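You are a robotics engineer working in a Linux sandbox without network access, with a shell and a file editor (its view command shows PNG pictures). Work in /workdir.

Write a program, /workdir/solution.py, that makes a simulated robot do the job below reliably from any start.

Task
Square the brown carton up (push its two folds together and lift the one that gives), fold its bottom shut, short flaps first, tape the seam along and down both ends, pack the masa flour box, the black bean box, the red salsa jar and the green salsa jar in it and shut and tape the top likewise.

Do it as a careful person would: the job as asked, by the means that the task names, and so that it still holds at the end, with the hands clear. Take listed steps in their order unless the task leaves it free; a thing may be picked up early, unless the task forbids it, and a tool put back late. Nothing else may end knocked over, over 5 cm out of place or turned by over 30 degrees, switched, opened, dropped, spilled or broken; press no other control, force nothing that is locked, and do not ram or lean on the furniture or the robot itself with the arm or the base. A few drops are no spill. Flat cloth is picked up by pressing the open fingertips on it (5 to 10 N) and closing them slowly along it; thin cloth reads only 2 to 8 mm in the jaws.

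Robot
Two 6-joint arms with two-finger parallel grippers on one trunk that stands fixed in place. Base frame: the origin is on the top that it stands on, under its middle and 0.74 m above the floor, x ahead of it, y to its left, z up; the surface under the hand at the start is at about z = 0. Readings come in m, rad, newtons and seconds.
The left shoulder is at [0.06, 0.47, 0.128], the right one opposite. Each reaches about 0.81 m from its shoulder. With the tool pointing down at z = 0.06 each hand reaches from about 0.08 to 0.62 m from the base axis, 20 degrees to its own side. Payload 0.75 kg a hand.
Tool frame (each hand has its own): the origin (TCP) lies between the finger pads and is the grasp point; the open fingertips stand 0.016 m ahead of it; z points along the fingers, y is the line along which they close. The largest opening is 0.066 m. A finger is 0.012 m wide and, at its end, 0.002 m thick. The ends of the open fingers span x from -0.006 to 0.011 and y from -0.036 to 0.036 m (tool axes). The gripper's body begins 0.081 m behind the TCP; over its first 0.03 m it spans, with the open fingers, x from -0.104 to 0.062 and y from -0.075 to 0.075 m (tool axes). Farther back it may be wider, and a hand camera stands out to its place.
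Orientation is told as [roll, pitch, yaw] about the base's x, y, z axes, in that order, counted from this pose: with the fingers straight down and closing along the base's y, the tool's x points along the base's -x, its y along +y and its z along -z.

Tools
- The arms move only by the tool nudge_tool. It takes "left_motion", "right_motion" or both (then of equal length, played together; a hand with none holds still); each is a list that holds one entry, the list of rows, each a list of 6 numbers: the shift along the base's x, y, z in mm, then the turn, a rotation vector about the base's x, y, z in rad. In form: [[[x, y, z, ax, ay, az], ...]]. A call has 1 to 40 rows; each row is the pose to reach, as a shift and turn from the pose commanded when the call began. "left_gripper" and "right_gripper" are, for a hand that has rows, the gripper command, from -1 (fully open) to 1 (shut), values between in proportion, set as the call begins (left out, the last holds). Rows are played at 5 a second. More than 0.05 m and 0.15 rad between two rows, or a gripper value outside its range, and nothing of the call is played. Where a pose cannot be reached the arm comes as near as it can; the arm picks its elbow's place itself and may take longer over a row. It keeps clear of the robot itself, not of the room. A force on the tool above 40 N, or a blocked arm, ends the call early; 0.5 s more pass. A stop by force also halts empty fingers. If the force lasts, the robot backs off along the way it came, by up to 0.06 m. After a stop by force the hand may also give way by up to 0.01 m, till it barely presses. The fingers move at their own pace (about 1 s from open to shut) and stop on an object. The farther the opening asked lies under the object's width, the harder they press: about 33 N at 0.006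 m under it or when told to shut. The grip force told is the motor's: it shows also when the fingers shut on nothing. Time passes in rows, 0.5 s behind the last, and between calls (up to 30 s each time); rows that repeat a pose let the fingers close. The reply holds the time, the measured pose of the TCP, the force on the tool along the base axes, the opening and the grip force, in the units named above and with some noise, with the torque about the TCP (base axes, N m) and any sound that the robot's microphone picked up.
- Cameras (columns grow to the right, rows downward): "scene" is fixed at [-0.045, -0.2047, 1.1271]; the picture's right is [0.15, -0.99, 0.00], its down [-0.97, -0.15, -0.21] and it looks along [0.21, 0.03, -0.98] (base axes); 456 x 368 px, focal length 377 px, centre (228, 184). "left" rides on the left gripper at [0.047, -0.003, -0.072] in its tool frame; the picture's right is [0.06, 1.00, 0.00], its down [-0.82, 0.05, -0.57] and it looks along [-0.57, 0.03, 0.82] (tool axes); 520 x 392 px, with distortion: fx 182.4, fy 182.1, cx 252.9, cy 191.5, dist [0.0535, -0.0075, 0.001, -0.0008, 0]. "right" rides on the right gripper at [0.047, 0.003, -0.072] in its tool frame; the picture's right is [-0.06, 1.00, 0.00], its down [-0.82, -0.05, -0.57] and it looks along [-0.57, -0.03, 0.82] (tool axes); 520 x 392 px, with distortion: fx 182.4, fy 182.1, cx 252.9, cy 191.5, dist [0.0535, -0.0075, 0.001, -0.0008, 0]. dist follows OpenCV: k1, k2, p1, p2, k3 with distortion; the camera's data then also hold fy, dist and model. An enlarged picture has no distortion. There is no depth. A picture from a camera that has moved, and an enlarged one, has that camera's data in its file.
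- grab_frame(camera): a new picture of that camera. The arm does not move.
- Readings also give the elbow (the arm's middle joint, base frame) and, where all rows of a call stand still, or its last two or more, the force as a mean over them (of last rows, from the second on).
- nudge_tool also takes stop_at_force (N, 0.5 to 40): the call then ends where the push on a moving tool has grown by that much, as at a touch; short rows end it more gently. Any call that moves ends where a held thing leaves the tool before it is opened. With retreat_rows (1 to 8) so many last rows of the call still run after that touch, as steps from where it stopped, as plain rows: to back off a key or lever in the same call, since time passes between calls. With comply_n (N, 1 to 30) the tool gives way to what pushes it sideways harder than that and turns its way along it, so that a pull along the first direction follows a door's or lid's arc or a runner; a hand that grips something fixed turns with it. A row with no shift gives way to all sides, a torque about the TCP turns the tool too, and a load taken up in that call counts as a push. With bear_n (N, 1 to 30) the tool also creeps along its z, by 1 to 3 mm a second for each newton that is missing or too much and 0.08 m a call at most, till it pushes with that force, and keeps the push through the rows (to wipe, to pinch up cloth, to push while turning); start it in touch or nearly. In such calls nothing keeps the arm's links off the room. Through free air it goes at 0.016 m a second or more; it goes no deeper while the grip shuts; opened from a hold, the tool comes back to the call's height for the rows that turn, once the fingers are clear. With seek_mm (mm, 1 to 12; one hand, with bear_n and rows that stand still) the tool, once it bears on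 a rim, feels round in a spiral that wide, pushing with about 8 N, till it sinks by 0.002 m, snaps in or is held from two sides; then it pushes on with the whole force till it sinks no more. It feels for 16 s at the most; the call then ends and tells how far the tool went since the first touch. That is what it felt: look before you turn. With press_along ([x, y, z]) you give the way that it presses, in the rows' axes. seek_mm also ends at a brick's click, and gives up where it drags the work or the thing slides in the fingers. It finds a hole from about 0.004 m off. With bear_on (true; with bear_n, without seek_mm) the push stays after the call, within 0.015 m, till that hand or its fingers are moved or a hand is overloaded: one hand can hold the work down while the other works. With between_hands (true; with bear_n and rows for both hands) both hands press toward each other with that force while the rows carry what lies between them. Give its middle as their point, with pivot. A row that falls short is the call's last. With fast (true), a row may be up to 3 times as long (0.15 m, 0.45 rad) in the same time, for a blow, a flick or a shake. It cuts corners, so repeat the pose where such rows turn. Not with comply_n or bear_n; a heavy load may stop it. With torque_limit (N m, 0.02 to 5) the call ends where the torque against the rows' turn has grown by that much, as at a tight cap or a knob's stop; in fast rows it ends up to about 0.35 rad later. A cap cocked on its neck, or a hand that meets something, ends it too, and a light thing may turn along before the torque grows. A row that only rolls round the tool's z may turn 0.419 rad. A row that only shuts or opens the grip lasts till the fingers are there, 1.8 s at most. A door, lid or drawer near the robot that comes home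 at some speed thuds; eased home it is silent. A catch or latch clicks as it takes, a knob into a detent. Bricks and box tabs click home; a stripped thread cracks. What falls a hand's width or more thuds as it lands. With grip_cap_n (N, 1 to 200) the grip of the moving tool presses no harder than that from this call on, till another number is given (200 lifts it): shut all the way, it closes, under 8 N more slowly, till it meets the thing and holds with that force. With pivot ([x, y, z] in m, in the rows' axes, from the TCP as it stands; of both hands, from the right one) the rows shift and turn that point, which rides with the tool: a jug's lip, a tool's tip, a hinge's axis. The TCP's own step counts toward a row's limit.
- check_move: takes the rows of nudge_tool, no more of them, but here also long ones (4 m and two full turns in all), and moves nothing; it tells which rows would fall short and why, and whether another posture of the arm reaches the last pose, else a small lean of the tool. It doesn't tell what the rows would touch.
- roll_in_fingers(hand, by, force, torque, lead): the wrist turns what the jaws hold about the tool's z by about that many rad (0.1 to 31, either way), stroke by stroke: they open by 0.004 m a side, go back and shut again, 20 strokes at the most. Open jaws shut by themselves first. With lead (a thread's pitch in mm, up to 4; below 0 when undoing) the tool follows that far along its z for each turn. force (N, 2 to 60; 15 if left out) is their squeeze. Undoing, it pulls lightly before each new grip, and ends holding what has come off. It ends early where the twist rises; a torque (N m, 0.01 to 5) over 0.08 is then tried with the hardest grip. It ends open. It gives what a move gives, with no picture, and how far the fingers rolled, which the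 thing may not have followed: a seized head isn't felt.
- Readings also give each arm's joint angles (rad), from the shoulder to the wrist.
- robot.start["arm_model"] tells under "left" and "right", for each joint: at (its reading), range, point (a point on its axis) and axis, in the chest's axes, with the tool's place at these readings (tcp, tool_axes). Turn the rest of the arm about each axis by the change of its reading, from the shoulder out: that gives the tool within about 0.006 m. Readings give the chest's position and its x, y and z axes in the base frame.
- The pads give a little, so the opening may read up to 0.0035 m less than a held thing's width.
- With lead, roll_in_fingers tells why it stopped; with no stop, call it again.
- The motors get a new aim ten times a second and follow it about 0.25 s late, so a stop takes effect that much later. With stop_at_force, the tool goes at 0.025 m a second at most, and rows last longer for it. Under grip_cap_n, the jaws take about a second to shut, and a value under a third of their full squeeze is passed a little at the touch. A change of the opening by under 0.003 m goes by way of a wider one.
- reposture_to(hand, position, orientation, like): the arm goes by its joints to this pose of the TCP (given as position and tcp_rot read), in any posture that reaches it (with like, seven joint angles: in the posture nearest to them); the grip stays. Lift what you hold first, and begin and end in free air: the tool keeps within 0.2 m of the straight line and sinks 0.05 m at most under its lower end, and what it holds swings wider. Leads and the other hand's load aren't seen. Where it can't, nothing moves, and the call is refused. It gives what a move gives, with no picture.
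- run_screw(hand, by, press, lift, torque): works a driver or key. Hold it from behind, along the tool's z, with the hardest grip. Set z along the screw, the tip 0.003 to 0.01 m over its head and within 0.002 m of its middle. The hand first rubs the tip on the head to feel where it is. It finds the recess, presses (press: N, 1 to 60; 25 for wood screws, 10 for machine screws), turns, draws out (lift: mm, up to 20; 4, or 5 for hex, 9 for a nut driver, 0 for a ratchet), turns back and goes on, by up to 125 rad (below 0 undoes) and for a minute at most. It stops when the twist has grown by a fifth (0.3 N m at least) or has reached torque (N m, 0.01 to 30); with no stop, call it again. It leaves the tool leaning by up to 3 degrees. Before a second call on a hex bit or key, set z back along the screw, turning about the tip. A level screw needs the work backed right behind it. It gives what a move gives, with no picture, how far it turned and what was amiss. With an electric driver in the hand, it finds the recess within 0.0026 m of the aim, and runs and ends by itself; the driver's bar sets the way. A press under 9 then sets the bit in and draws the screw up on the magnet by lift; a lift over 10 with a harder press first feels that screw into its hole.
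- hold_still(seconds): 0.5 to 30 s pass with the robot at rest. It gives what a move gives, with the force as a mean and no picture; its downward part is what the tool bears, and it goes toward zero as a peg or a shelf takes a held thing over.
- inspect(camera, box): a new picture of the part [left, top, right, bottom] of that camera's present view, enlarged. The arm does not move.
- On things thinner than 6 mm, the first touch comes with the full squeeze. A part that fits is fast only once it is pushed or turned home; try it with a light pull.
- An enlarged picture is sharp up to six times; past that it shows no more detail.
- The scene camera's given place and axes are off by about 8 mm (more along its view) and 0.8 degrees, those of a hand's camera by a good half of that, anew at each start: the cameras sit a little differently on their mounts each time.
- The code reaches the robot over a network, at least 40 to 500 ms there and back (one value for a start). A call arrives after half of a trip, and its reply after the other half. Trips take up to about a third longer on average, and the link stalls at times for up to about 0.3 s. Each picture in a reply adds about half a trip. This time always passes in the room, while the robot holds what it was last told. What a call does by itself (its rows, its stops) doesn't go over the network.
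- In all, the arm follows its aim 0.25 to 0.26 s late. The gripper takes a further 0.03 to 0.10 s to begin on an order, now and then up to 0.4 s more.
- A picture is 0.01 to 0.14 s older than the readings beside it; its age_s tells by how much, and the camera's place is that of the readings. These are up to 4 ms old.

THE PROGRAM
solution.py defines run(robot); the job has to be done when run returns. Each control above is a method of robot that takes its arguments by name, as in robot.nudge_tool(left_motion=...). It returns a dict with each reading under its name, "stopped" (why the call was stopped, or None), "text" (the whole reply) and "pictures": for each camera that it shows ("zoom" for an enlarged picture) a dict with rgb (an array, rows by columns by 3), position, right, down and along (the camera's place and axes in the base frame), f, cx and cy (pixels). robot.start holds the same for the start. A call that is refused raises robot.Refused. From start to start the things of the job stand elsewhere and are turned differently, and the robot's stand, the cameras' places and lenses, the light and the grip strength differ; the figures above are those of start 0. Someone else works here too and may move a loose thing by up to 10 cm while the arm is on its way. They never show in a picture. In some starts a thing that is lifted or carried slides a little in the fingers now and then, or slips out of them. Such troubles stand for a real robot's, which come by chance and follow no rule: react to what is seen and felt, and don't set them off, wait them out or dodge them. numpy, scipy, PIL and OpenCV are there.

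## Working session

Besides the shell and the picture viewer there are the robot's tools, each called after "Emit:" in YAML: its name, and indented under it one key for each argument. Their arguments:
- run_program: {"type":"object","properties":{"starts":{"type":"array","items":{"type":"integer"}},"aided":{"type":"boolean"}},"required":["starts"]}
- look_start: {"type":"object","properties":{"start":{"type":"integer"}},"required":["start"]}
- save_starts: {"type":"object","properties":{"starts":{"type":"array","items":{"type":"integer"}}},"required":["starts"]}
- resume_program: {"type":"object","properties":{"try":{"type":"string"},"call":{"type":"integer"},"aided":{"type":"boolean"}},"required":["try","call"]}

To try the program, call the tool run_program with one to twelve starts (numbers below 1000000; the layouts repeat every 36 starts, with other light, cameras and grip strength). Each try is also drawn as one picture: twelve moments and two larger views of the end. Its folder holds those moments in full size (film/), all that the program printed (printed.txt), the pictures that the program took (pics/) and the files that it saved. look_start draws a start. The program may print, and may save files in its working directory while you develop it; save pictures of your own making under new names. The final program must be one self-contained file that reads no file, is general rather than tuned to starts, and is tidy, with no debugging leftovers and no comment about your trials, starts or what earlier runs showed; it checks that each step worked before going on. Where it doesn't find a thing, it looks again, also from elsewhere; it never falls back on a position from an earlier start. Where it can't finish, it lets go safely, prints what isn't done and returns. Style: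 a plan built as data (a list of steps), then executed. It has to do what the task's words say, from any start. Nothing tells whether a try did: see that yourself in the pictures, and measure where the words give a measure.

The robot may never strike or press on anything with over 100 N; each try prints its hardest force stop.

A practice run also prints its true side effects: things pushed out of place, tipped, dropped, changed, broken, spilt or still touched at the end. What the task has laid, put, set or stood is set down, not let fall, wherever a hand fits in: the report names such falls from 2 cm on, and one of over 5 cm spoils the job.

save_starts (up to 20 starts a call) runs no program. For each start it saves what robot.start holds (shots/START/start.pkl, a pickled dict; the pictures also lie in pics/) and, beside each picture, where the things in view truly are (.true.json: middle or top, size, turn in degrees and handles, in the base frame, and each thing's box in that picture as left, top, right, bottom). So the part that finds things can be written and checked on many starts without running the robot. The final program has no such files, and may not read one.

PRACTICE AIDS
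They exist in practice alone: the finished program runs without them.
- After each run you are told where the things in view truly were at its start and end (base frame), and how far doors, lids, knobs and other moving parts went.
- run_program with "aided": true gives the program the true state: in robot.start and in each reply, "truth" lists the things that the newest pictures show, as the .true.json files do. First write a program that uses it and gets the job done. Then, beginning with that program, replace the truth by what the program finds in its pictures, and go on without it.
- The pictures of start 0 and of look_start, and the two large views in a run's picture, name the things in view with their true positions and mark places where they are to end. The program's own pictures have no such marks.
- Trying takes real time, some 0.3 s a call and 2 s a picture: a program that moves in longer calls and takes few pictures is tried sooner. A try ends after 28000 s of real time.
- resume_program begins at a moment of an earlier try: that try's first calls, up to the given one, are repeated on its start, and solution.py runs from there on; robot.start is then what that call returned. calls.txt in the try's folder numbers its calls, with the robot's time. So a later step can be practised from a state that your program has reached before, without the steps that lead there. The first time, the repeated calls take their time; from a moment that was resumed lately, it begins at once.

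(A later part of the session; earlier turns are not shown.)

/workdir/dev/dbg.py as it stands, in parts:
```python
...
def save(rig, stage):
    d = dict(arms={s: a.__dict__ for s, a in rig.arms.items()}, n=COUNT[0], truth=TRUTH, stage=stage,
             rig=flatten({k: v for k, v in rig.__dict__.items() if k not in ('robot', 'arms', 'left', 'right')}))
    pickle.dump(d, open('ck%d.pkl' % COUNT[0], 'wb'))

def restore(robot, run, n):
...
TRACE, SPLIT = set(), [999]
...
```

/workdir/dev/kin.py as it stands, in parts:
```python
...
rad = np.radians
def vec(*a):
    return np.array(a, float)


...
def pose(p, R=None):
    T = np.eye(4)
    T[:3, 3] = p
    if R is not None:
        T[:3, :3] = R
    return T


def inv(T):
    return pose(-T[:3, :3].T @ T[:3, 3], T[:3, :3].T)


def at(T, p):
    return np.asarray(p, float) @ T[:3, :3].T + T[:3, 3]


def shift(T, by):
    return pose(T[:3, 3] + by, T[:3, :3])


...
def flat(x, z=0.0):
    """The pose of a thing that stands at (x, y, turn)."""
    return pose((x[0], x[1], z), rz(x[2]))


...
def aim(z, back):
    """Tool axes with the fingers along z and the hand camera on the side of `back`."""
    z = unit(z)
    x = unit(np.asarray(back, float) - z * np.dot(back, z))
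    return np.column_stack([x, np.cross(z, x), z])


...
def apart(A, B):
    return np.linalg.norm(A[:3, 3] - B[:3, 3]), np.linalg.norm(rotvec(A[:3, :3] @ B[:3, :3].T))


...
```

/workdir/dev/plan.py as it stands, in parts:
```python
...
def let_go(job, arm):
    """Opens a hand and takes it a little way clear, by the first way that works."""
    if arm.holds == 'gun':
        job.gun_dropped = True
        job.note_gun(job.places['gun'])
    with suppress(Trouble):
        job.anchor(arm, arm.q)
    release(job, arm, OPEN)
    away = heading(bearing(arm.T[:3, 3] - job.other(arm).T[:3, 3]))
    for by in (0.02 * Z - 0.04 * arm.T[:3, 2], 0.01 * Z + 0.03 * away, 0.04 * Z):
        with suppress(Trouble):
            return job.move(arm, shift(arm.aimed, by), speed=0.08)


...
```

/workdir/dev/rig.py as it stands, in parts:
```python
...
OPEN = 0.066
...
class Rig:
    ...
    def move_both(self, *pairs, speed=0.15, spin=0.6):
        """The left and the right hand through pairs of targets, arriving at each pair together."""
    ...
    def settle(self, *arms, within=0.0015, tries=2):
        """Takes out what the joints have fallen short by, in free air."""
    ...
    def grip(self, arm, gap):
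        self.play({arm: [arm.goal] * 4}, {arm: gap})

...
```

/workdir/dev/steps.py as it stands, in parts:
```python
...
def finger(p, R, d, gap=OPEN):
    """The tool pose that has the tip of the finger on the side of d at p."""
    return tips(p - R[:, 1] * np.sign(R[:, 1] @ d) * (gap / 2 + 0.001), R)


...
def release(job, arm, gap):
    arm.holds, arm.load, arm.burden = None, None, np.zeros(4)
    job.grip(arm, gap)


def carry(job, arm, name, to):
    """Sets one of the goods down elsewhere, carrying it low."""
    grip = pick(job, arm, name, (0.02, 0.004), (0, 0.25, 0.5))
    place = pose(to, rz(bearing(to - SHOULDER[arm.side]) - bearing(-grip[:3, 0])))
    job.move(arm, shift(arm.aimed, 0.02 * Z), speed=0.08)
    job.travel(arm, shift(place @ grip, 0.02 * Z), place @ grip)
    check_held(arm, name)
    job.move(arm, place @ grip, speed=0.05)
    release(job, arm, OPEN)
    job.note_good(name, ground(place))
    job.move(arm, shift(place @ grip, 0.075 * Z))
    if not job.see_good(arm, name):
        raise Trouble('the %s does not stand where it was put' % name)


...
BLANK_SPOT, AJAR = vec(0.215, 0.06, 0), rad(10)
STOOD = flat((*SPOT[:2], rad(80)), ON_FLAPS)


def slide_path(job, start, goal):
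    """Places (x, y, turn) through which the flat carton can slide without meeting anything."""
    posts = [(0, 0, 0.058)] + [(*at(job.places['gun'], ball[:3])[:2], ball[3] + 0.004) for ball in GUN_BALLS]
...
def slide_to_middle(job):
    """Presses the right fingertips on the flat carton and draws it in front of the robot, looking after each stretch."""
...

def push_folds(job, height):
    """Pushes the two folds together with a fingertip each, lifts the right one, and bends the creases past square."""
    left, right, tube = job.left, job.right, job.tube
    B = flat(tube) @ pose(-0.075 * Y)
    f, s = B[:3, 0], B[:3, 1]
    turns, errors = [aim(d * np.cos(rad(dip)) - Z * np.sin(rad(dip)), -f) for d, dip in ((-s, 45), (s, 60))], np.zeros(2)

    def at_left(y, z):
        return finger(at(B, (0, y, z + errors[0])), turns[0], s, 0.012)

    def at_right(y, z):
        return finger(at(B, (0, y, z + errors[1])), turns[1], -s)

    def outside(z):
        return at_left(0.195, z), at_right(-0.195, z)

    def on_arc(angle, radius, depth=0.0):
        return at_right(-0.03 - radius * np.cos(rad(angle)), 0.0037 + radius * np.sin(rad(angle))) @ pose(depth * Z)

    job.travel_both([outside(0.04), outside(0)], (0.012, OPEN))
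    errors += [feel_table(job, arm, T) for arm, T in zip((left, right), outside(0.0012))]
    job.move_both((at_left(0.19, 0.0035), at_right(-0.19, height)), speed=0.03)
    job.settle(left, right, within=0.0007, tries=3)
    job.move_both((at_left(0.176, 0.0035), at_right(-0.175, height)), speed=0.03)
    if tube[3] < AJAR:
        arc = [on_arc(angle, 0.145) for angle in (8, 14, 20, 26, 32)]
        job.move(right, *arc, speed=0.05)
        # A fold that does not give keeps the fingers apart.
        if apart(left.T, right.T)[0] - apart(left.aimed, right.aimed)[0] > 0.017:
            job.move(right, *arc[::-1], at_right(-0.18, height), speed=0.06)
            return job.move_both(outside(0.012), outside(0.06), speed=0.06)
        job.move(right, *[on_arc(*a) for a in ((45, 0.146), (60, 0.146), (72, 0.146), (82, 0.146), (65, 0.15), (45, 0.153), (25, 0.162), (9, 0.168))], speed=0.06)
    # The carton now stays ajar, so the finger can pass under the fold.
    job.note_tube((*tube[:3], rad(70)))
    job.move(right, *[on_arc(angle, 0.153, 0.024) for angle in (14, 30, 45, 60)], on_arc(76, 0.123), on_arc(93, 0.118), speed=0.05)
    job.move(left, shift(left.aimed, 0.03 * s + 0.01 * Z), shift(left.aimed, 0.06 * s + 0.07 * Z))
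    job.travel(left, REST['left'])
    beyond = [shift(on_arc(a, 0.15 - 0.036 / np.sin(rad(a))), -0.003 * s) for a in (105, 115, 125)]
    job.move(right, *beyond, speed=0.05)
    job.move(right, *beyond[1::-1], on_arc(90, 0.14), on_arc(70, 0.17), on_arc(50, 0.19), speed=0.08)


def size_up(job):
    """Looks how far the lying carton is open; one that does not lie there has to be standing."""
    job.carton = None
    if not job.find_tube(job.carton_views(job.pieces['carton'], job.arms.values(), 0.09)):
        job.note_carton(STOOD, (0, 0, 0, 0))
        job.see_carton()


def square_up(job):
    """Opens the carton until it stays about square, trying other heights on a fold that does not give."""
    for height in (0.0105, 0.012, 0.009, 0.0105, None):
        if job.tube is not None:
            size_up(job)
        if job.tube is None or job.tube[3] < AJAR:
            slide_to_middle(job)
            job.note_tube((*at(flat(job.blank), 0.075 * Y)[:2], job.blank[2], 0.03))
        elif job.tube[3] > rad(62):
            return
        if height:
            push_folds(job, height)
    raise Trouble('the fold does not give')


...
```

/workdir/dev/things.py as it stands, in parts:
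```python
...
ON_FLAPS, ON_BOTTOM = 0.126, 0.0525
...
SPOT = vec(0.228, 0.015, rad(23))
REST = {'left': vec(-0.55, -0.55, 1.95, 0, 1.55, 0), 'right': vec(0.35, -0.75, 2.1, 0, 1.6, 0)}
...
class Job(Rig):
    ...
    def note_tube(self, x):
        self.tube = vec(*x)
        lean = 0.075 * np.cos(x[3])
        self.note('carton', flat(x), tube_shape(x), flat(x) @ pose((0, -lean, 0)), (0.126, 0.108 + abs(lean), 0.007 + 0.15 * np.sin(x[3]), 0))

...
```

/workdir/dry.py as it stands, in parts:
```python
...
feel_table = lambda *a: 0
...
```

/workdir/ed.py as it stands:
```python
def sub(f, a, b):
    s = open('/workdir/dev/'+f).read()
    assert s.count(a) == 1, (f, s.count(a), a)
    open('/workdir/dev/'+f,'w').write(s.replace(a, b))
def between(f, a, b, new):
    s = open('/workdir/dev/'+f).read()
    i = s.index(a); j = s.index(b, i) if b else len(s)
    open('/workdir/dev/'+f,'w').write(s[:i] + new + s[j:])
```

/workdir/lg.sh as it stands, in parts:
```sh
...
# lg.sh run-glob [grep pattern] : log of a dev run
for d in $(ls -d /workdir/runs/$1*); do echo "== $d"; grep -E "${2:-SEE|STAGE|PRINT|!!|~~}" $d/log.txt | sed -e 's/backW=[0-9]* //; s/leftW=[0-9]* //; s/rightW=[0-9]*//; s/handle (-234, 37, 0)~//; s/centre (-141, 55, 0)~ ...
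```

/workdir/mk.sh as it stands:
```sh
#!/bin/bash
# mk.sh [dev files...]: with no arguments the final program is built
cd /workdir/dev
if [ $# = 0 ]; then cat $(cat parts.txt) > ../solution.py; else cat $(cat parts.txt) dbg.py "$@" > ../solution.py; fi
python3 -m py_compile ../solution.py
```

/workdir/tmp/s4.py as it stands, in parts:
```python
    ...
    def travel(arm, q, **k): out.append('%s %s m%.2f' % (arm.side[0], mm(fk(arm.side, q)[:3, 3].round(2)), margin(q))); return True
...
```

View /workdir/tmp/m.png

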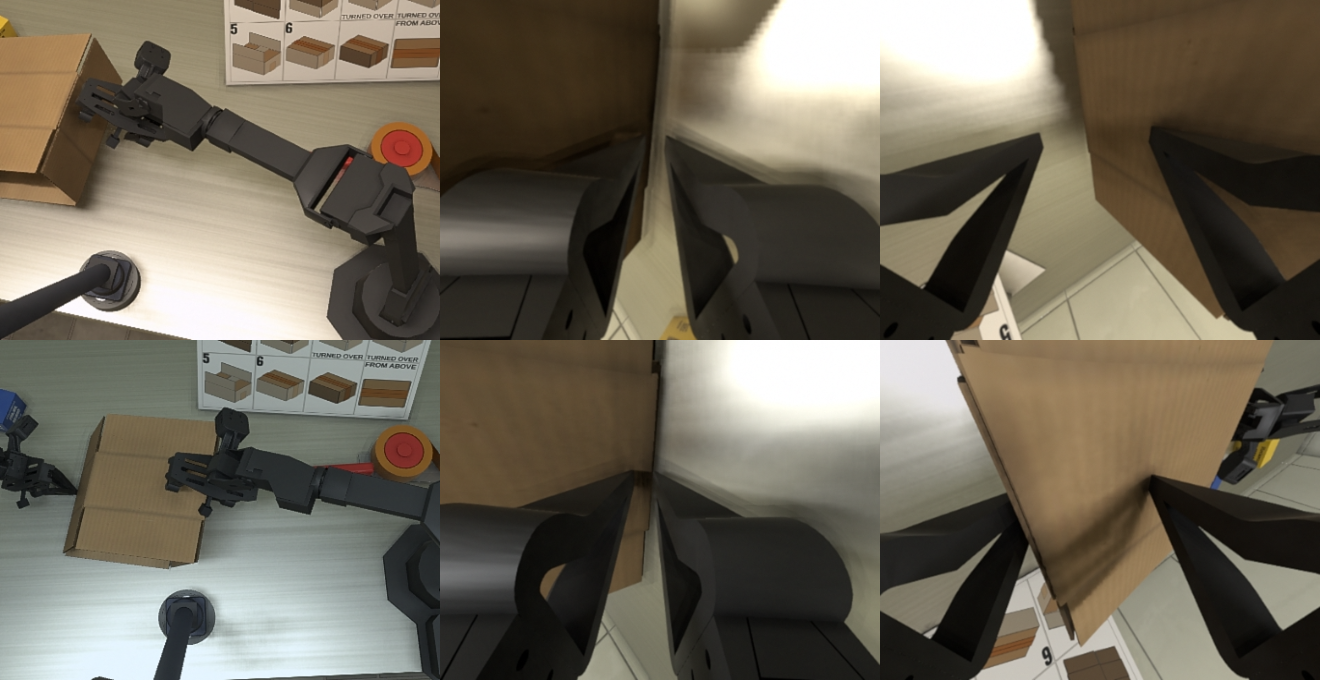

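```bash
cd /workdir && for s in 16 40 53 42 15 17 12 6; do echo -n "$s: "; grep -a "find_tube\|FAILSTATE" runs/087_start$s/log.txt | sed -E 's/.*FAILSTATE.*(leftW=[0-9]+).*/F\1/; s/.*find_tube (\w+) (\[[0-9.]+\]).*cpu [0-9.]+ (\[.*\]).*/\1\2\3/; s/.*FAILSTATE.*/F/' | tr -s ' ' | tr '\n' ' ' | cut -c1-330; ls runs/087_start$s | grep ck | tr '\n' ' '; echo; done; for r in 082_start2 082_start7 085_start11; do grep -a "square_up/move " runs/$r/log.txt | tail -5 | cut -c1-130; done; grep -a "SEE find_g\|SEE find_blank" runs/087_start*/log.txt | grep -a "find_gun" | cut -c1-170
```

```text
16: True[0.99][ 0.22 0.164 -0.057 1.039] FleftW=74 True[0.99][ 0.234 0.15 -0.044 0.999] FleftW=72 True[0.99][ 0.249 0.136 -0.013 0.978] True[0.98][ 0.241 0.248 -0.084 0.988] FleftW=55 True[0.99][ 0.24 0.168 -0.08 0.991] True[0.98][ 0.243 0.26 -0.134 0.97 ] FleftW=53 
ck0.pkl ck117.pkl ck40.pkl ck53.pkl 
40: True[0.99][ 0.214 0.167 -0.038 1.011] FleftW=73 True[0.99][0.229 0.149 0.015 0.957] FleftW=71 True[0.99][0.247 0.133 0.069 0.936] FleftW=75 True[0.99][0.281 0.122 0.206 0.974] True[0.98][0.242 0.259 0.255 0.87 ] FleftW=50 
ck0.pkl ck116.pkl ck40.pkl ck53.pkl 
53: FleftW=55 True[0.99][ 0.242 0.12 -0.071 0.406] True[0.98][ 0.247 0.262 -0.065 0.549] FleftW=15 True[0.99][ 0.248 0.258 -0.074 0.26 ] FleftW=13 True[0.99][ 0.248 0.255 -0.069 0.222] FleftW=12 
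ck0.pkl ck112.pkl ck40.pkl ck53.pkl 
42: True[0.99][ 0.238 0.271 -0.082 0.7 ] FleftW=14 True[0.98][ 0.236 0.287 -0.02 0.102] FleftW=78 True[0.99][0.229 0.151 0.074 0.444] True[0.98][0.225 0.178 0.092 1.072] FleftW=66 True[0.99][0.282 0.166 0.444 0.943] FleftW=88 
ck0.pkl ck130.pkl ck40.pkl ck53.pkl 
15: True[0.99][ 0.217 0.273 -0.003 0.689] FleftW=26 True[0.99][0.217 0.289 0.048 0.455] FleftW=25 True[0.99][0.217 0.289 0.053 0.434] FleftW=25 True[0.99][0.218 0.289 0.047 0.428] FleftW=24 
ck0.pkl ck113.pkl ck40.pkl ck53.pkl 
17: FleftW=74 True[0.99][0.234 0.104 0.008 0.384] FleftW=64 True[0.99][0.25 0.085 0.124 0.332] True[0.98][0.221 0.244 0.126 0.406] FleftW=25 True[0.99][0.22 0.241 0.129 0.421] FleftW=25 
ck0.pkl ck112.pkl ck40.pkl ck53.pkl 
12: FleftW=58 True[0.99][ 0.24 0.1 -0.095 0.373] FleftW=51 True[0.99][ 0.255 0.092 -0.029 0.297] FleftW=51 True[0.99][0.275 0.086 0.045 0.276] FleftW=50 
ck0.pkl ck129.pkl ck40.pkl ck53.pkl 
6: True[0.98][ 0.222 0.166 -0.048 1.082] FleftW=76 True[0.99][ 0.235 0.156 -0.024 1.02 ] FleftW=74 True[0.99][0.252 0.146 0.026 1.003] FleftW=77 True[0.99][0.286 0.141 0.184 1.024] True[0.99][0.251 0.278 0.234 0.895] FleftW=52 
ck0.pkl ck140.pkl ck40.pkl ck53.pkl 
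[160 262s]     dev_run/square_up/move R [0.229, -0.084, 0.105] err [7.0, -9.4, -4.4] F [-1.1, -11.5, -2.7] gap 66.2
[161 267s]     dev_run/square_up/move R [0.228, 0.054, 0.184] err [11.8, -1.1, 31.7] F [-4.6, -22.5, 18.3] gap 66.2
[165 270s]     dev_run/square_up/move L [0.207, 0.3, 0.09] err [0.8, -1.6, 1.1] F [-1.0, -0.8, -4.2] gap 12.1
[167 275s]     dev_run/square_up/move R [0.219, 0.11, 0.142] err [5.1, 2.4, 21.1] F [-2.7, -12.9, 11.8] gap 65.6
[168 278s]     dev_run/square_up/move R [0.223, -0.072, 0.181] err [1.3, 0.2, 0.9] F [4.1, 7.0, 0.7] gap 66.1
[221 404s]     dev_run/square_up/move R [0.217, -0.091, 0.107] err [4.2, -6.1, -2.4] F [0.4, -6.9, -5.2] gap 66.1
[222 408s]     dev_run/square_up/move R [0.228, 0.046, 0.185] err [9.5, 1.0, 31.9] F [-2.9, -16.7, 17.7] gap 65.6
[226 412s]     dev_run/square_up/move L [0.231, 0.291, 0.088] err [0.0, -0.3, 0.2] F [-0.6, -1.2, -5.0] gap 12.2
[228 417s]     dev_run/square_up/move R [0.225, 0.099, 0.143] err [4.1, 2.5, 20.9] F [-2.3, -11.1, 11.2] gap 65.4
[229 421s]     dev_run/square_up/move R [0.214, -0.082, 0.182] err [1.3, 0.6, 1.7] F [2.2, 7.9, 1.1] gap 66.0
[153 273s]     dev_run/square_up/move R [0.221, -0.082, 0.103] err [4.6, -7.6, -5.0] F [0.5, -9.1, -4.8] gap 66.1
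[154 278s]     dev_run/square_up/move R [0.226, 0.057, 0.183] err [8.7, 1.1, 31.5] F [-3.7, -18.1, 18.5] gap 65.6
[158 281s]     dev_run/square_up/move L [0.219, 0.301, 0.089] err [-0.9, -0.8, 0.5] F [-1.4, -1.0, -4.1] gap 12.2
[160 286s]     dev_run/square_up/move R [0.222, 0.111, 0.141] err [3.6, 2.9, 20.4] F [-3.0, -12.2, 11.1] gap 65.5
[161 290s]     dev_run/square_up/move R [0.216, -0.071, 0.179] err [-0.4, 1.1, -0.2] F [2.9, 7.1, 0.3] gap 65.9
runs/087_start12/log.txt:[46 78s] SEE find_gun True [0.96, 0.8] cpu 0.2 [0.255, -0.53, -1.431] err at grip [-0.3, 3.3, 0.0] 1.0
runs/087_start15/log.txt:[46 77s] SEE find_gun True [0.94, 0.79] cpu 0.2 [0.257, -0.542, -1.41] err at grip [0.1, 3.8, 0.0] 1.2
runs/087_start16/log.txt:[46 78s] SEE find_gun True [0.92, 0.8] cpu 0.2 [0.285, -0.56, -1.447] err at grip [1.9, -4.1, 0.0] 1.1
runs/087_start17/log.txt:[46 75s] SEE find_gun True [0.97, 0.84] cpu 0.4 [0.222, -0.535, -1.495] err at grip [-2.6, 1.2, 0.0] 0.3
runs/087_start40/log.txt:[46 87s] SEE find_gun True [0.94, 0.86] cpu 0.3 [0.268, -0.589, -1.48] err at grip [0.3, -6.0, 0.0] 1.2
runs/087_start42/log.txt:[46 97s] SEE find_gun True [0.97, 0.87] cpu 0.4 [0.236, -0.652, -1.435] err at grip [6.0, -7.2, 0.0] -1.2
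runs/087_start53/log.txt:[46 83s] SEE find_gun True [0.96, 0.79] cpu 0.4 [0.226, -0.537, -1.492] err at grip [-0.5, 4.8, 0.0] 0.5
runs/087_start6/log.txt:[46 95s] SEE find_gun True [0.97, 0.88] cpu 0.4 [0.237, -0.65, -1.435] err at grip [4.7, -5.5, 0.0] -1.2
```

```bash
cd /workdir && grep -a -A400 "^\[172 " runs/085_start42/log.txt | grep -a "square_up/move\|PRINT\|find_tube" | grep -av "move_both" | head -16 | cut -c1-200;  echo; cat runs/08[25]*/log.txt | grep -a "square_up/move R" | awk '{ if ($7+0 > 0.165 && $6+0 > 0) print $9,$10,$11,$13,$14,$15}' | tr '\n' ';'; echo; for s in 16 40 53 42 15 17 12 6; do grep -a "push_folds/move R" runs/087_start$s/log.txt | head -1 | cut -d' ' -f11-20;  done
```

```text
[173 356s]     dev_run/square_up/move R [0.223, -0.087, 0.103] err [7.0, -14.7, -6.8] F [0.5, -16.1, -3.4] gap 65.8
[174 360s]     dev_run/square_up/move R [0.214, -0.099, 0.041] err [-0.4, -1.7, -2.6] F [0.4, -0.2, 5.9] gap 65.8
[191 394s]     dev_run/square_up/move R [0.226, -0.085, 0.103] err [9.1, -12.4, -7.6] F [0.0, -13.9, -5.1] gap 66.2
[192 397s]     dev_run/square_up/move R [0.235, -0.06, 0.142] err [13.4, -118.1, -11.2] F [3.0, 3.2, 2.3] gap 66.2 !! ['stopped in row 7 (left hand): the force on the tool passed its limit at 50 N (th
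[192 397s] PRINT Could not square the carton up: a move ended early (stopped in row 7 (left hand): the force on the tool passed its limit at 50 N (the readings are from after the stop); the commanded 
[217 445s]     dev_run/square_up/move R [0.238, -0.08, 0.107] err [2.0, -5.7, -3.2] F [-0.1, -3.3, -4.2] gap 66.1
[218 450s]     dev_run/square_up/move R [0.248, 0.024, 0.173] err [14.2, -32.6, 20.3] F [3.7, 4.3, 5.0] gap 66.1 !! ['stopped in row 18 (right hand): the force on the tool passed its limit at 41 N (th
[218 450s] PRINT Could not square the carton up: a move ended early (stopped in row 18 (right hand): the force on the tool passed its limit at 41 N (the readings are from after the stop); the commande
[250 513s] PRINT Could not square the carton up: a move ended early (stopped in row 3 (left hand): the force on the tool passed its limit at 46 N (the readings are from after the stop); the commanded 
[255 521s] PRINT While backing off: a move ended early (stopped in row 1 (left hand): the force on the tool passed its limit at 48 N (the readings are from after the stop); the commanded pose is now t
[275 562s]     dev_run/square_up/move R [0.213, -0.081, 0.106] err [2.4, -8.8, -4.1] F [-0.6, -10.8, -2.6] gap 66.0
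[276 566s]     dev_run/square_up/move R [0.223, 0.054, 0.185] err [9.5, -4.2, 31.6] F [-3.5, -23.4, 18.1] gap 66.0
[279 566s] SEE find_tube True [0.98] cpu 0.8 [ 0.219  0.12  -0.028  1.735] backW=81 leftW=99 rightW=99
[280 572s]     dev_run/square_up/move L [0.218, 0.304, 0.09] err [0.3, 0.4, 1.0] F [-0.8, -2.8, -4.5] gap 12.6
[282 577s]     dev_run/square_up/move R [0.217, 0.106, 0.123] err [2.9, -3.2, 0.4] F [-2.6, -10.7, -0.1] gap 66.0
[283 582s]     dev_run/square_up/move R [0.209, -0.073, 0.179] err [-1.7, -2.7, -2.0] F [2.4, 8.1, 1.3] gap 66.0

[7.1, 1.4, 31.7] [-2.5, -14.1, 16.1];[11.8, -1.1, 31.7] [-4.6, -22.5, 18.3];[6.6, 2.1, 32.1] [-2.4, -14.5, 17.6];[8.2, 0.5, 31.9] [-5.2, -20.4, 16.8];[11.7, -1.8, 31.7] [-4.9, -22.1, 19.3];[9.5, 1.0, 31.9] [-2.9, -16.7, 17.7];[10.1, -0.0, 32.1] [-2.8, -20.1, 16.9];[3.3, 1.9, 31.8] [-4.8, -18.1, 16.0];[8.7, 1.1, 31.5] [-3.7, -18.1, 18.5];[9.9, -1.0, 32.5] [-3.9, -20.6, 18.7];[7.7, 0.3, 31.9] [-4.1, -18.4, 17.7];[9.1, -0.2, 31.7] [-4.4, -20.1, 17.0];[14.2, -32.6, 20.3] [3.7, 4.3, 5.0];[9.5, -4.2, 31.6] [-3.5, -23.4, 18.1];
0.107] err [4.5, -6.7, -3.8] F [1.4, -7.4, -4.8] gap
0.104] err [6.0, -9.1, -6.4] F [0.2, -10.7, -4.4] gap
0.107] err [2.5, -6.8, -3.3] F [2.2, -5.2, -3.9] gap
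0.111] err [6.8, -8.8, -1.1] F [-0.5, -10.5, -4.2] gap
0.106] err [10.4, -14.5, -5.7] F [-0.1, -16.7, -3.6] gap
0.104] err [3.7, -8.9, -6.3] F [0.3, -9.9, -4.8] gap
0.107] err [1.4, -7.5, -4.6] F [-0.1, -8.7, -3.5] gap
0.107] err [6.9, -10.0, -5.6] F [0.6, -10.3, -4.8] gap
```

```bash
cd /workdir && cat > tmp/p.py <<'E'
import sys; sys.path.insert(0,'/workdir')
from ed import *
between('steps.py', "def push_folds(job, height):", "def size_up", '''def push_folds(job, height):
    """Pushes the two folds together with a fingertip each, lifts the right one, and bends the creases past square."""
    left, right, tube = job.left, job.right, job.tube
    B, opening = flat(tube) @ pose(-0.075 * Y), np.degrees(tube[3])
    f, s = B[:3, 0], B[:3, 1]
    turns, errors = [aim(d * np.cos(rad(dip)) - Z * np.sin(rad(dip)), -f) for d, dip in ((-s, 45), (s, 60))], np.zeros(2)

    def at_left(y, z):
        return finger(at(B, (0, y, z + errors[0])), turns[0], s, 0.012)

    def at_right(y, z):
        return finger(at(B, (0, y, z + errors[1])), turns[1], -s, 0.022)

    def on_arc(angle, radius, depth=0.0):
        return at_right(-0.03 - radius * np.cos(rad(angle)), 0.0037 + radius * np.sin(rad(angle))) @ pose(depth * Z)

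    def gives():
        job.travel(right, at_right(-0.212, 0.04), at_right(-0.212, 0), gap=0.022)
        errors[1] = feel_table(job, right, at_right(-0.212, 0.0012))
        job.move(right, at_right(-0.205, height), at_right(-0.19, height), speed=0.03)
        job.settle(left, right, within=0.0007, tries=3)
        job.move_both((at_left(0.176, 0.0035), at_right(-0.175, height)), speed=0.03)
        for angles in ((8, 14, 20, 26, 31), (36,)):
            job.move(right, *[on_arc(angle, 0.145) for angle in angles], speed=0.05)
            if apart(left.T, right.T)[0] - apart(left.aimed, right.aimed)[0] > 0.018:
                job.move(right, on_arc(20, 0.15), at_right(-0.18, height), at_right(-0.21, 0.015), at_right(-0.21, 0.06), speed=0.06)
                return False
        return True

    job.travel(left, at_left(0.195, 0.04), at_left(0.195, 0), gap=0.012)
    errors[0] = feel_table(job, left, at_left(0.195, 0.0012))
    job.move(left, at_left(0.19, 0.0035), speed=0.03)
    astray = at(inv(B), BLANK_SPOT)[1]
    if astray < -0.045:
        return job.move(left, at_left(0.18 + astray, 0.004), at_left(0.2 + astray, 0.06), speed=0.05)
    if tube[3] > AJAR:
        job.move(left, at_left(0.178, 0.0035), speed=0.03)
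        job.travel(right, on_arc(opening, 0.153, -0.04), on_arc(opening, 0.153), gap=OPEN)
        job.move(right, on_arc(opening, 0.153, 0.01), speed=0.05)
        job.grip(right, 0.022)
    elif not gives():
        return job.move(left, at_left(0.195, 0.012), at_left(0.195, 0.06), speed=0.06)
    job.note_tube((*tube[:3], rad(75)))
    job.move(right, *[on_arc(*place) for place in UP_TO_SQUARE if place[0] > opening + 5], speed=0.05)
    job.move(left, shift(left.aimed, 0.03 * s + 0.01 * Z), shift(left.aimed, 0.06 * s + 0.07 * Z))
    job.travel(left, REST['left'])
    job.move(right, *[on_arc(*place) for place in PAST_SQUARE], speed=0.05)
    job.move(right, *[on_arc(*place) for place in (*PAST_SQUARE[1::-1], (90, 0.14), (70, 0.17), (50, 0.19))], speed=0.08)


''')
sub('steps.py', "STOOD = flat((*SPOT[:2], rad(80)), ON_FLAPS)\n", """STOOD = flat((*SPOT[:2], rad(80)), ON_FLAPS)
# Angle and radius of the fingertip about the lower right crease; it aims inside the fold's arc so as to bear down on it.
UP_TO_SQUARE = ((25, 0.145), (45, 0.145), (60, 0.144), (70, 0.141), (80, 0.136), (88, 0.124), (92, 0.118))
PAST_SQUARE = ((103, 0.11), (114, 0.106), (124, 0.1))
""")
sub('steps.py', "job.tube[3] > rad(62)", "job.tube[3] > rad(68)")
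sub('steps.py', "(0.0105, 0.012, 0.009, 0.0105, None)", "(0.0105, 0.012, 0.009, 0.0105, 0.012, None)")
sub('plan.py', """    release(job, arm, OPEN)
    away""", """    if arm.holds or arm.squeeze > 3:
        release(job, arm, OPEN)
    away""")
sub('plan.py', "Opens a hand and takes it", "Frees a hand and takes it")
E
python tmp/p.py && python dry.py 0 2>&1 | tail -2 | cut -c1-500; cat > dev/x2.py <<'E'


def run(robot):
    global PAST_SQUARE, UP_TO_SQUARE
    job, _ = restore(robot, '087_start42', 130)
    full = PAST_SQUARE, UP_TO_SQUARE
    slide_to_middle(job)
    job.note_tube((*at(flat(job.blank), 0.075 * Y)[:2], job.blank[2], 0.03))
    save(job, 3)
    PAST_SQUARE, UP_TO_SQUARE = ((45, 0.153), (70, 0.146), (80, 0.145)), UP_TO_SQUARE[:4]
    _move = job.move
    def move(arm, *t, **k):
        if k.get('speed') == 0.08 and len(t) == 5 and len(UP_TO_SQUARE) == 4:
            return _move(arm, t[0], t[1], shift(t[1], vec(0, -0.07, -0.04)), **k)
        return _move(arm, *t, **k)
    job.move = move
    for h in (0.0105, 0.012, 0.009):
        push_folds(job, h); size_up(job)
        if job.tube[3] > AJAR: break
    del job.move
    PAST_SQUARE, UP_TO_SQUARE = full
    save(job, 3)
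    TRACE.update({'push_folds'}); SPLIT[0] = 5
    square_up(job)
E
./mk.sh x2.py; grep -a "squeeze" runs/087_start42/log.txt | cut -c1-100
```

```text
0 calls 507 time 1280 
[0, 59, 73, 147, 286, 301, 412, 510, 524, 671, 684, 720, 780, 812, 848, 892, 941, 1013, 1112, 1125, 1260, 1274]
[0 0s] STAGE 0 calibrate the arms and cameras cpu 0 squeeze 0.1
[40 74s] STAGE 1 find the things cpu 20 squeeze 0.0
[53 111s] STAGE 2 clear the table cpu 22 squeeze 0.0
[130 259s] STAGE 3 square the carton up and stand it on its top cpu 24 squeeze 0.0
```

Emit:
resume_program:
  try: "087_start42"
  call: 130
  aided: true

```text
start 42: the program ran to its end; ended at 528 s after 161 calls; force stops 0; side effects: none; picture: runs/088_start42/film.png
truly, at the start (base frame, m): masa flour box middle [0.25, -0.184, 0.038], turned -104.0 degrees; brown carton inside top [0.002, -0.263, 0.079], turned -95.0 degrees; black bean box middle [0.305, -0.28, 0.033], turned -4.0 degrees; red salsa jar middle [0.148, 0.073, 0.036], turned 179.0 degrees; green salsa jar middle [0.015, -0.109, 0.036], turned -179.0 degrees; carton leaflet middle [0.479, -0.291, 0.133], turned -89.0 degrees; red tape gun middle [0.278, -0.497, 0.029], turned -81.0 degrees; brown carton back top flap middle [0.122, -0.425, 0.011], turned to 0.0 degrees (shut 90.0, open 0.0); brown carton front top flap middle [0.135, -0.275, 0.002], turned to 0.0 degrees (shut 90.0, open 0.0); brown carton left top flap middle [0.134, -0.245, 0.008], turned to 0.0 degrees (shut 90.0, open 0.0); brown carton back wall middle [0.033, -0.417, 0.011], turned to 178.0 degrees (shut 90.0, open 0.0)
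truly, at the end (base frame, m): brown carton middle [0.215, 0.097, 0.002], turned -93.0 degrees; masa flour box middle [0.424, 0.453, 0.038], turned -3.0 degrees; black bean box middle [0.406, 0.361, 0.033], turned 163.0 degrees; red salsa jar middle [0.381, 0.646, 0.036], turned -85.0 degrees; green salsa jar middle [0.415, 0.553, 0.036], turned -9.0 degrees; brown carton back wall middle [0.214, 0.084, 0.155], turned to 95.1 degrees (shut 90.0, open 0.0); brown carton back bottom flap middle [0.126, 0.088, 0.155], turned to 0.0 degrees (shut 90.0, open 0.0); brown carton back top flap middle [0.303, 0.079, 0.155], turned to 0.0 degrees (shut 90.0, open 0.0); brown carton right wall middle [0.209, -0.017, 0.078], turned to 84.9 degrees (shut 90.0, open 0.0); brown carton right bottom flap middle [0.124, -0.012, 0.078], turned to 0.1 degrees (shut 90.0, open 0.0); brown carton left bottom flap middle [0.136, 0.201, 0.079], turned to 0.0 degrees (shut 90.0, open 0.0); brown carton right top flap middle [0.294, -0.021, 0.078], turned to 0.1 degrees (shut 90.0, open 0.0); brown carton front bottom flap middle [0.126, 0.101, 0.002], turned to 0.1 degrees (shut 90.0, open 0.0); carton leaflet middle [0.479, -0.291, 0.133], turned -89.0 degrees
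truly, parts that move: brown carton back top flap turns from 90 (shut) to 0 (open) degrees: 0 at the start, 0 to 0 on the way, 0 at the end; brown carton front top flap turns from 90 (shut) to 0 (open) degrees: 0 at the start, 0 to 0.1 on the way, 0.1 at the end; brown carton left top flap turns from 90 (shut) to 0 (open) degrees: 0 at the start, 0 to 0 on the way, 0 at the end; brown carton back wall turns from 90 (shut) to 0 (open) degrees: 178 at the start, 45 to 178 on the way, 95.1 at the end; brown carton left wall turns from 90 (shut) to 0 (open) degrees: 2 at the start, 2 to 135 on the way, 84.9 at the end; brown carton back bottom flap turns from 90 (shut) to 0 (open) degrees: 0 at the start, 0 to 0 on the way, 0 at the end; brown carton front bottom flap turns from 90 (shut) to 0 (open) degrees: 0 at the start, 0 to 0.1 on the way, 0.1 at the end; brown carton left bottom flap turns from 90 (shut) to 0 (open) degrees: 0 at the start, 0 to 0 on the way, 0 at the end
```

```bash
cd /workdir && R=$(ls -d runs/088*); grep -a "push_folds\|gives\|find_tube\|FAILSTATE\|PRINT\|TRACE" $R/log.txt | grep -av "settle\|travel\|feel_table\|TRACE *$" | tail -64 | cut -c1-170 | sed 's/square_up\/push_folds\///; s/push_folds\///; s/ gap.*//; s/backW=[0-9]* //; s/ rightW.*//' | cut -d' ' -f3- | tr -s ' '
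```

```text
 ~~ move/move left {'table': -16}
 move/move L [0.234, 0.303, 0.09] err [0.5, 0.4, 1.1] F [-1.2, -0.6, -4.4]
 move/move R [0.216, 0.004, 0.168] err [1.9, -2.6, 0.7] F [-1.8, -8.2, -2.7]
 move/move R [0.21, -0.147, 0.093] err [1.6, -1.3, 0.6] F [3.9, 5.3, 0.0]
SEE find_tube True [0.99] cpu 1.2 [ 0.229 0.191 -0.072 0.41 ] leftW=24
SEE find_tube True [0.99] cpu 1.3 [ 0.228 0.191 -0.068 0.403] leftW=24
TRACE [215.0, 126.5, 34.0, 87.3] leftW=24
TRACE [215.0, 126.5, 34.0, 87.3] leftW=24
TRACE [215.0, 126.5, 34.0, 87.3] leftW=24
TRACE [215.0, 126.5, 34.0, 87.3] leftW=24
TRACE [215.0, 126.5, 34.0, 87.3] leftW=24
TRACE [215.0, 126.5, 34.0, 87.3] leftW=24
TRACE [215.0, 126.5, 34.0, 87.3] leftW=24
TRACE [215.0, 126.5, 34.0, 87.3] leftW=24
 move L [0.241, 0.312, 0.019] err [1.1, -1.0, -0.6] F [1.9, 0.6, 3.3]
TRACE [215.0, 126.5, 34.0, 87.3] leftW=24
 move L [0.238, 0.264, 0.018] err [1.7, -1.1, -1.0] F [-4.3, 3.4, 1.8]
TRACE [215.0, 107.0, 32.0, 86.7] leftW=21
 move L [0.238, 0.254, 0.049] err [2.2, -2.1, 1.1] F [-1.4, -0.7, -5.9]
TRACE [214.5, 98.5, 32.0, 86.7] leftW=21
 move L [0.238, 0.264, 0.076] err [1.6, -2.1, 0.0] F [-2.1, -1.0, -5.4]
TRACE [214.5, 98.5, 32.0, 86.7] leftW=21
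SEE find_tube True [0.99] cpu 1.1 [ 0.227 0.136 -0.072 0.362] leftW=21
TRACE [214.0, 70.5, 30.5, 87.3] leftW=21
TRACE [214.0, 70.5, 30.5, 87.3] leftW=21
TRACE [214.0, 70.5, 30.5, 87.3] leftW=21
TRACE [214.0, 70.5, 30.5, 87.3] leftW=21
TRACE [214.0, 70.5, 30.5, 87.3] leftW=21
TRACE [214.0, 70.5, 30.5, 87.3] leftW=21
TRACE [214.0, 70.5, 30.5, 87.3] leftW=21
TRACE [214.0, 70.5, 30.5, 87.3] leftW=21
 move L [0.24, 0.255, 0.018] err [0.9, -2.1, -1.2] F [-4.8, 2.6, 2.8]
TRACE [214.0, 70.5, 30.5, 87.3] leftW=21
 move L [0.239, 0.245, 0.018] err [1.1, -0.4, -1.5] F [-4.4, 3.6, 2.1]
TRACE [214.5, 69.0, 30.5, 87.0] leftW=20
 move R [0.215, -0.106, 0.071] err [2.1, -0.9, 1.1] F [-3.8, -5.4, 1.6]
TRACE [214.5, 69.0, 30.5, 87.0] leftW=20
 grip R [0.215, -0.106, 0.071] err [2.6, -0.7, 0.8] F [-0.3, -6.1, 3.6]
TRACE [215.0, 69.5, 31.0, 86.7] leftW=21
 move R [0.219, -0.084, 0.114] err [4.7, -4.0, 3.2] F [-0.3, -7.9, -1.5]
TRACE [217.5, 79.0, 52.5, 87.0] leftW=41
 move R [0.222, -0.05, 0.147] err [5.2, -3.9, 3.3] F [-2.4, -11.6, 1.8]
TRACE [220.0, 94.5, 69.0, 86.8] leftW=60
 move R [0.226, -0.009, 0.165] err [6.1, -1.7, 7.6] F [-1.6, -9.9, 2.8]
TRACE [221.5, 115.5, 77.5, 86.5] leftW=81
 move R [0.228, 0.032, 0.165] err [5.8, 3.5, 16.5] F [-2.4, -9.6, 8.1]
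TRACE [222.5, 135.5, 78.0, 86.5] leftW=98
 move R [0.229, 0.036, 0.164] err [6.3, -1.0, 21.7] F [-6.0, -20.6, 12.3]
TRACE [224.0, 137.5, 77.5, 85.7] leftW=100
 move L [0.242, 0.305, 0.088] err [-0.3, -0.7, -0.6] F [-0.2, -2.0, -5.1]
TRACE [222.0, 141.5, 76.5, 86.8] leftW=103
 move R [0.231, 0.077, 0.148] err [5.2, 6.8, 22.9] F [0.7, -1.5, 8.7]
TRACE [223.0, 160.0, 69.0, 86.8] leftW=119
 move R [0.229, 0.094, 0.123] err [1.9, 5.1, 15.2] F [-1.5, -5.5, 6.9]
TRACE [220.0, 164.5, 56.5, 86.8] leftW=135
 move R [0.224, 0.049, 0.146] err [-0.4, -0.1, 3.2] F [2.2, 8.8, 0.9]
TRACE [217.0, 134.5, 68.0, 86.8] leftW=121
 move R [0.22, -0.01, 0.181] err [0.8, 0.2, 1.7] F [3.5, 9.4, 0.9]
TRACE [214.5, 90.5, 78.5, 87.0] leftW=85
 move R [0.214, -0.076, 0.174] err [-0.9, 0.1, 0.8] F [2.5, 7.2, 1.6]
TRACE [214.5, 90.0, 78.5, 87.1] leftW=85
 move R [0.213, -0.089, 0.171] err [-0.9, -0.0, 1.1] F [3.2, 7.1, 1.5]
TRACE [214.5, 90.0, 78.5, 87.1] leftW=85
SEE find_tube True [0.98] cpu 1.1 [ 0.223 0.093 -0.083 1.464] leftW=85
```

```bash
cd /workdir && ./mk.sh go.py && tail -2 solution.py
```

```text
def run(robot):
    dev_run(robot, attempts=4)
```

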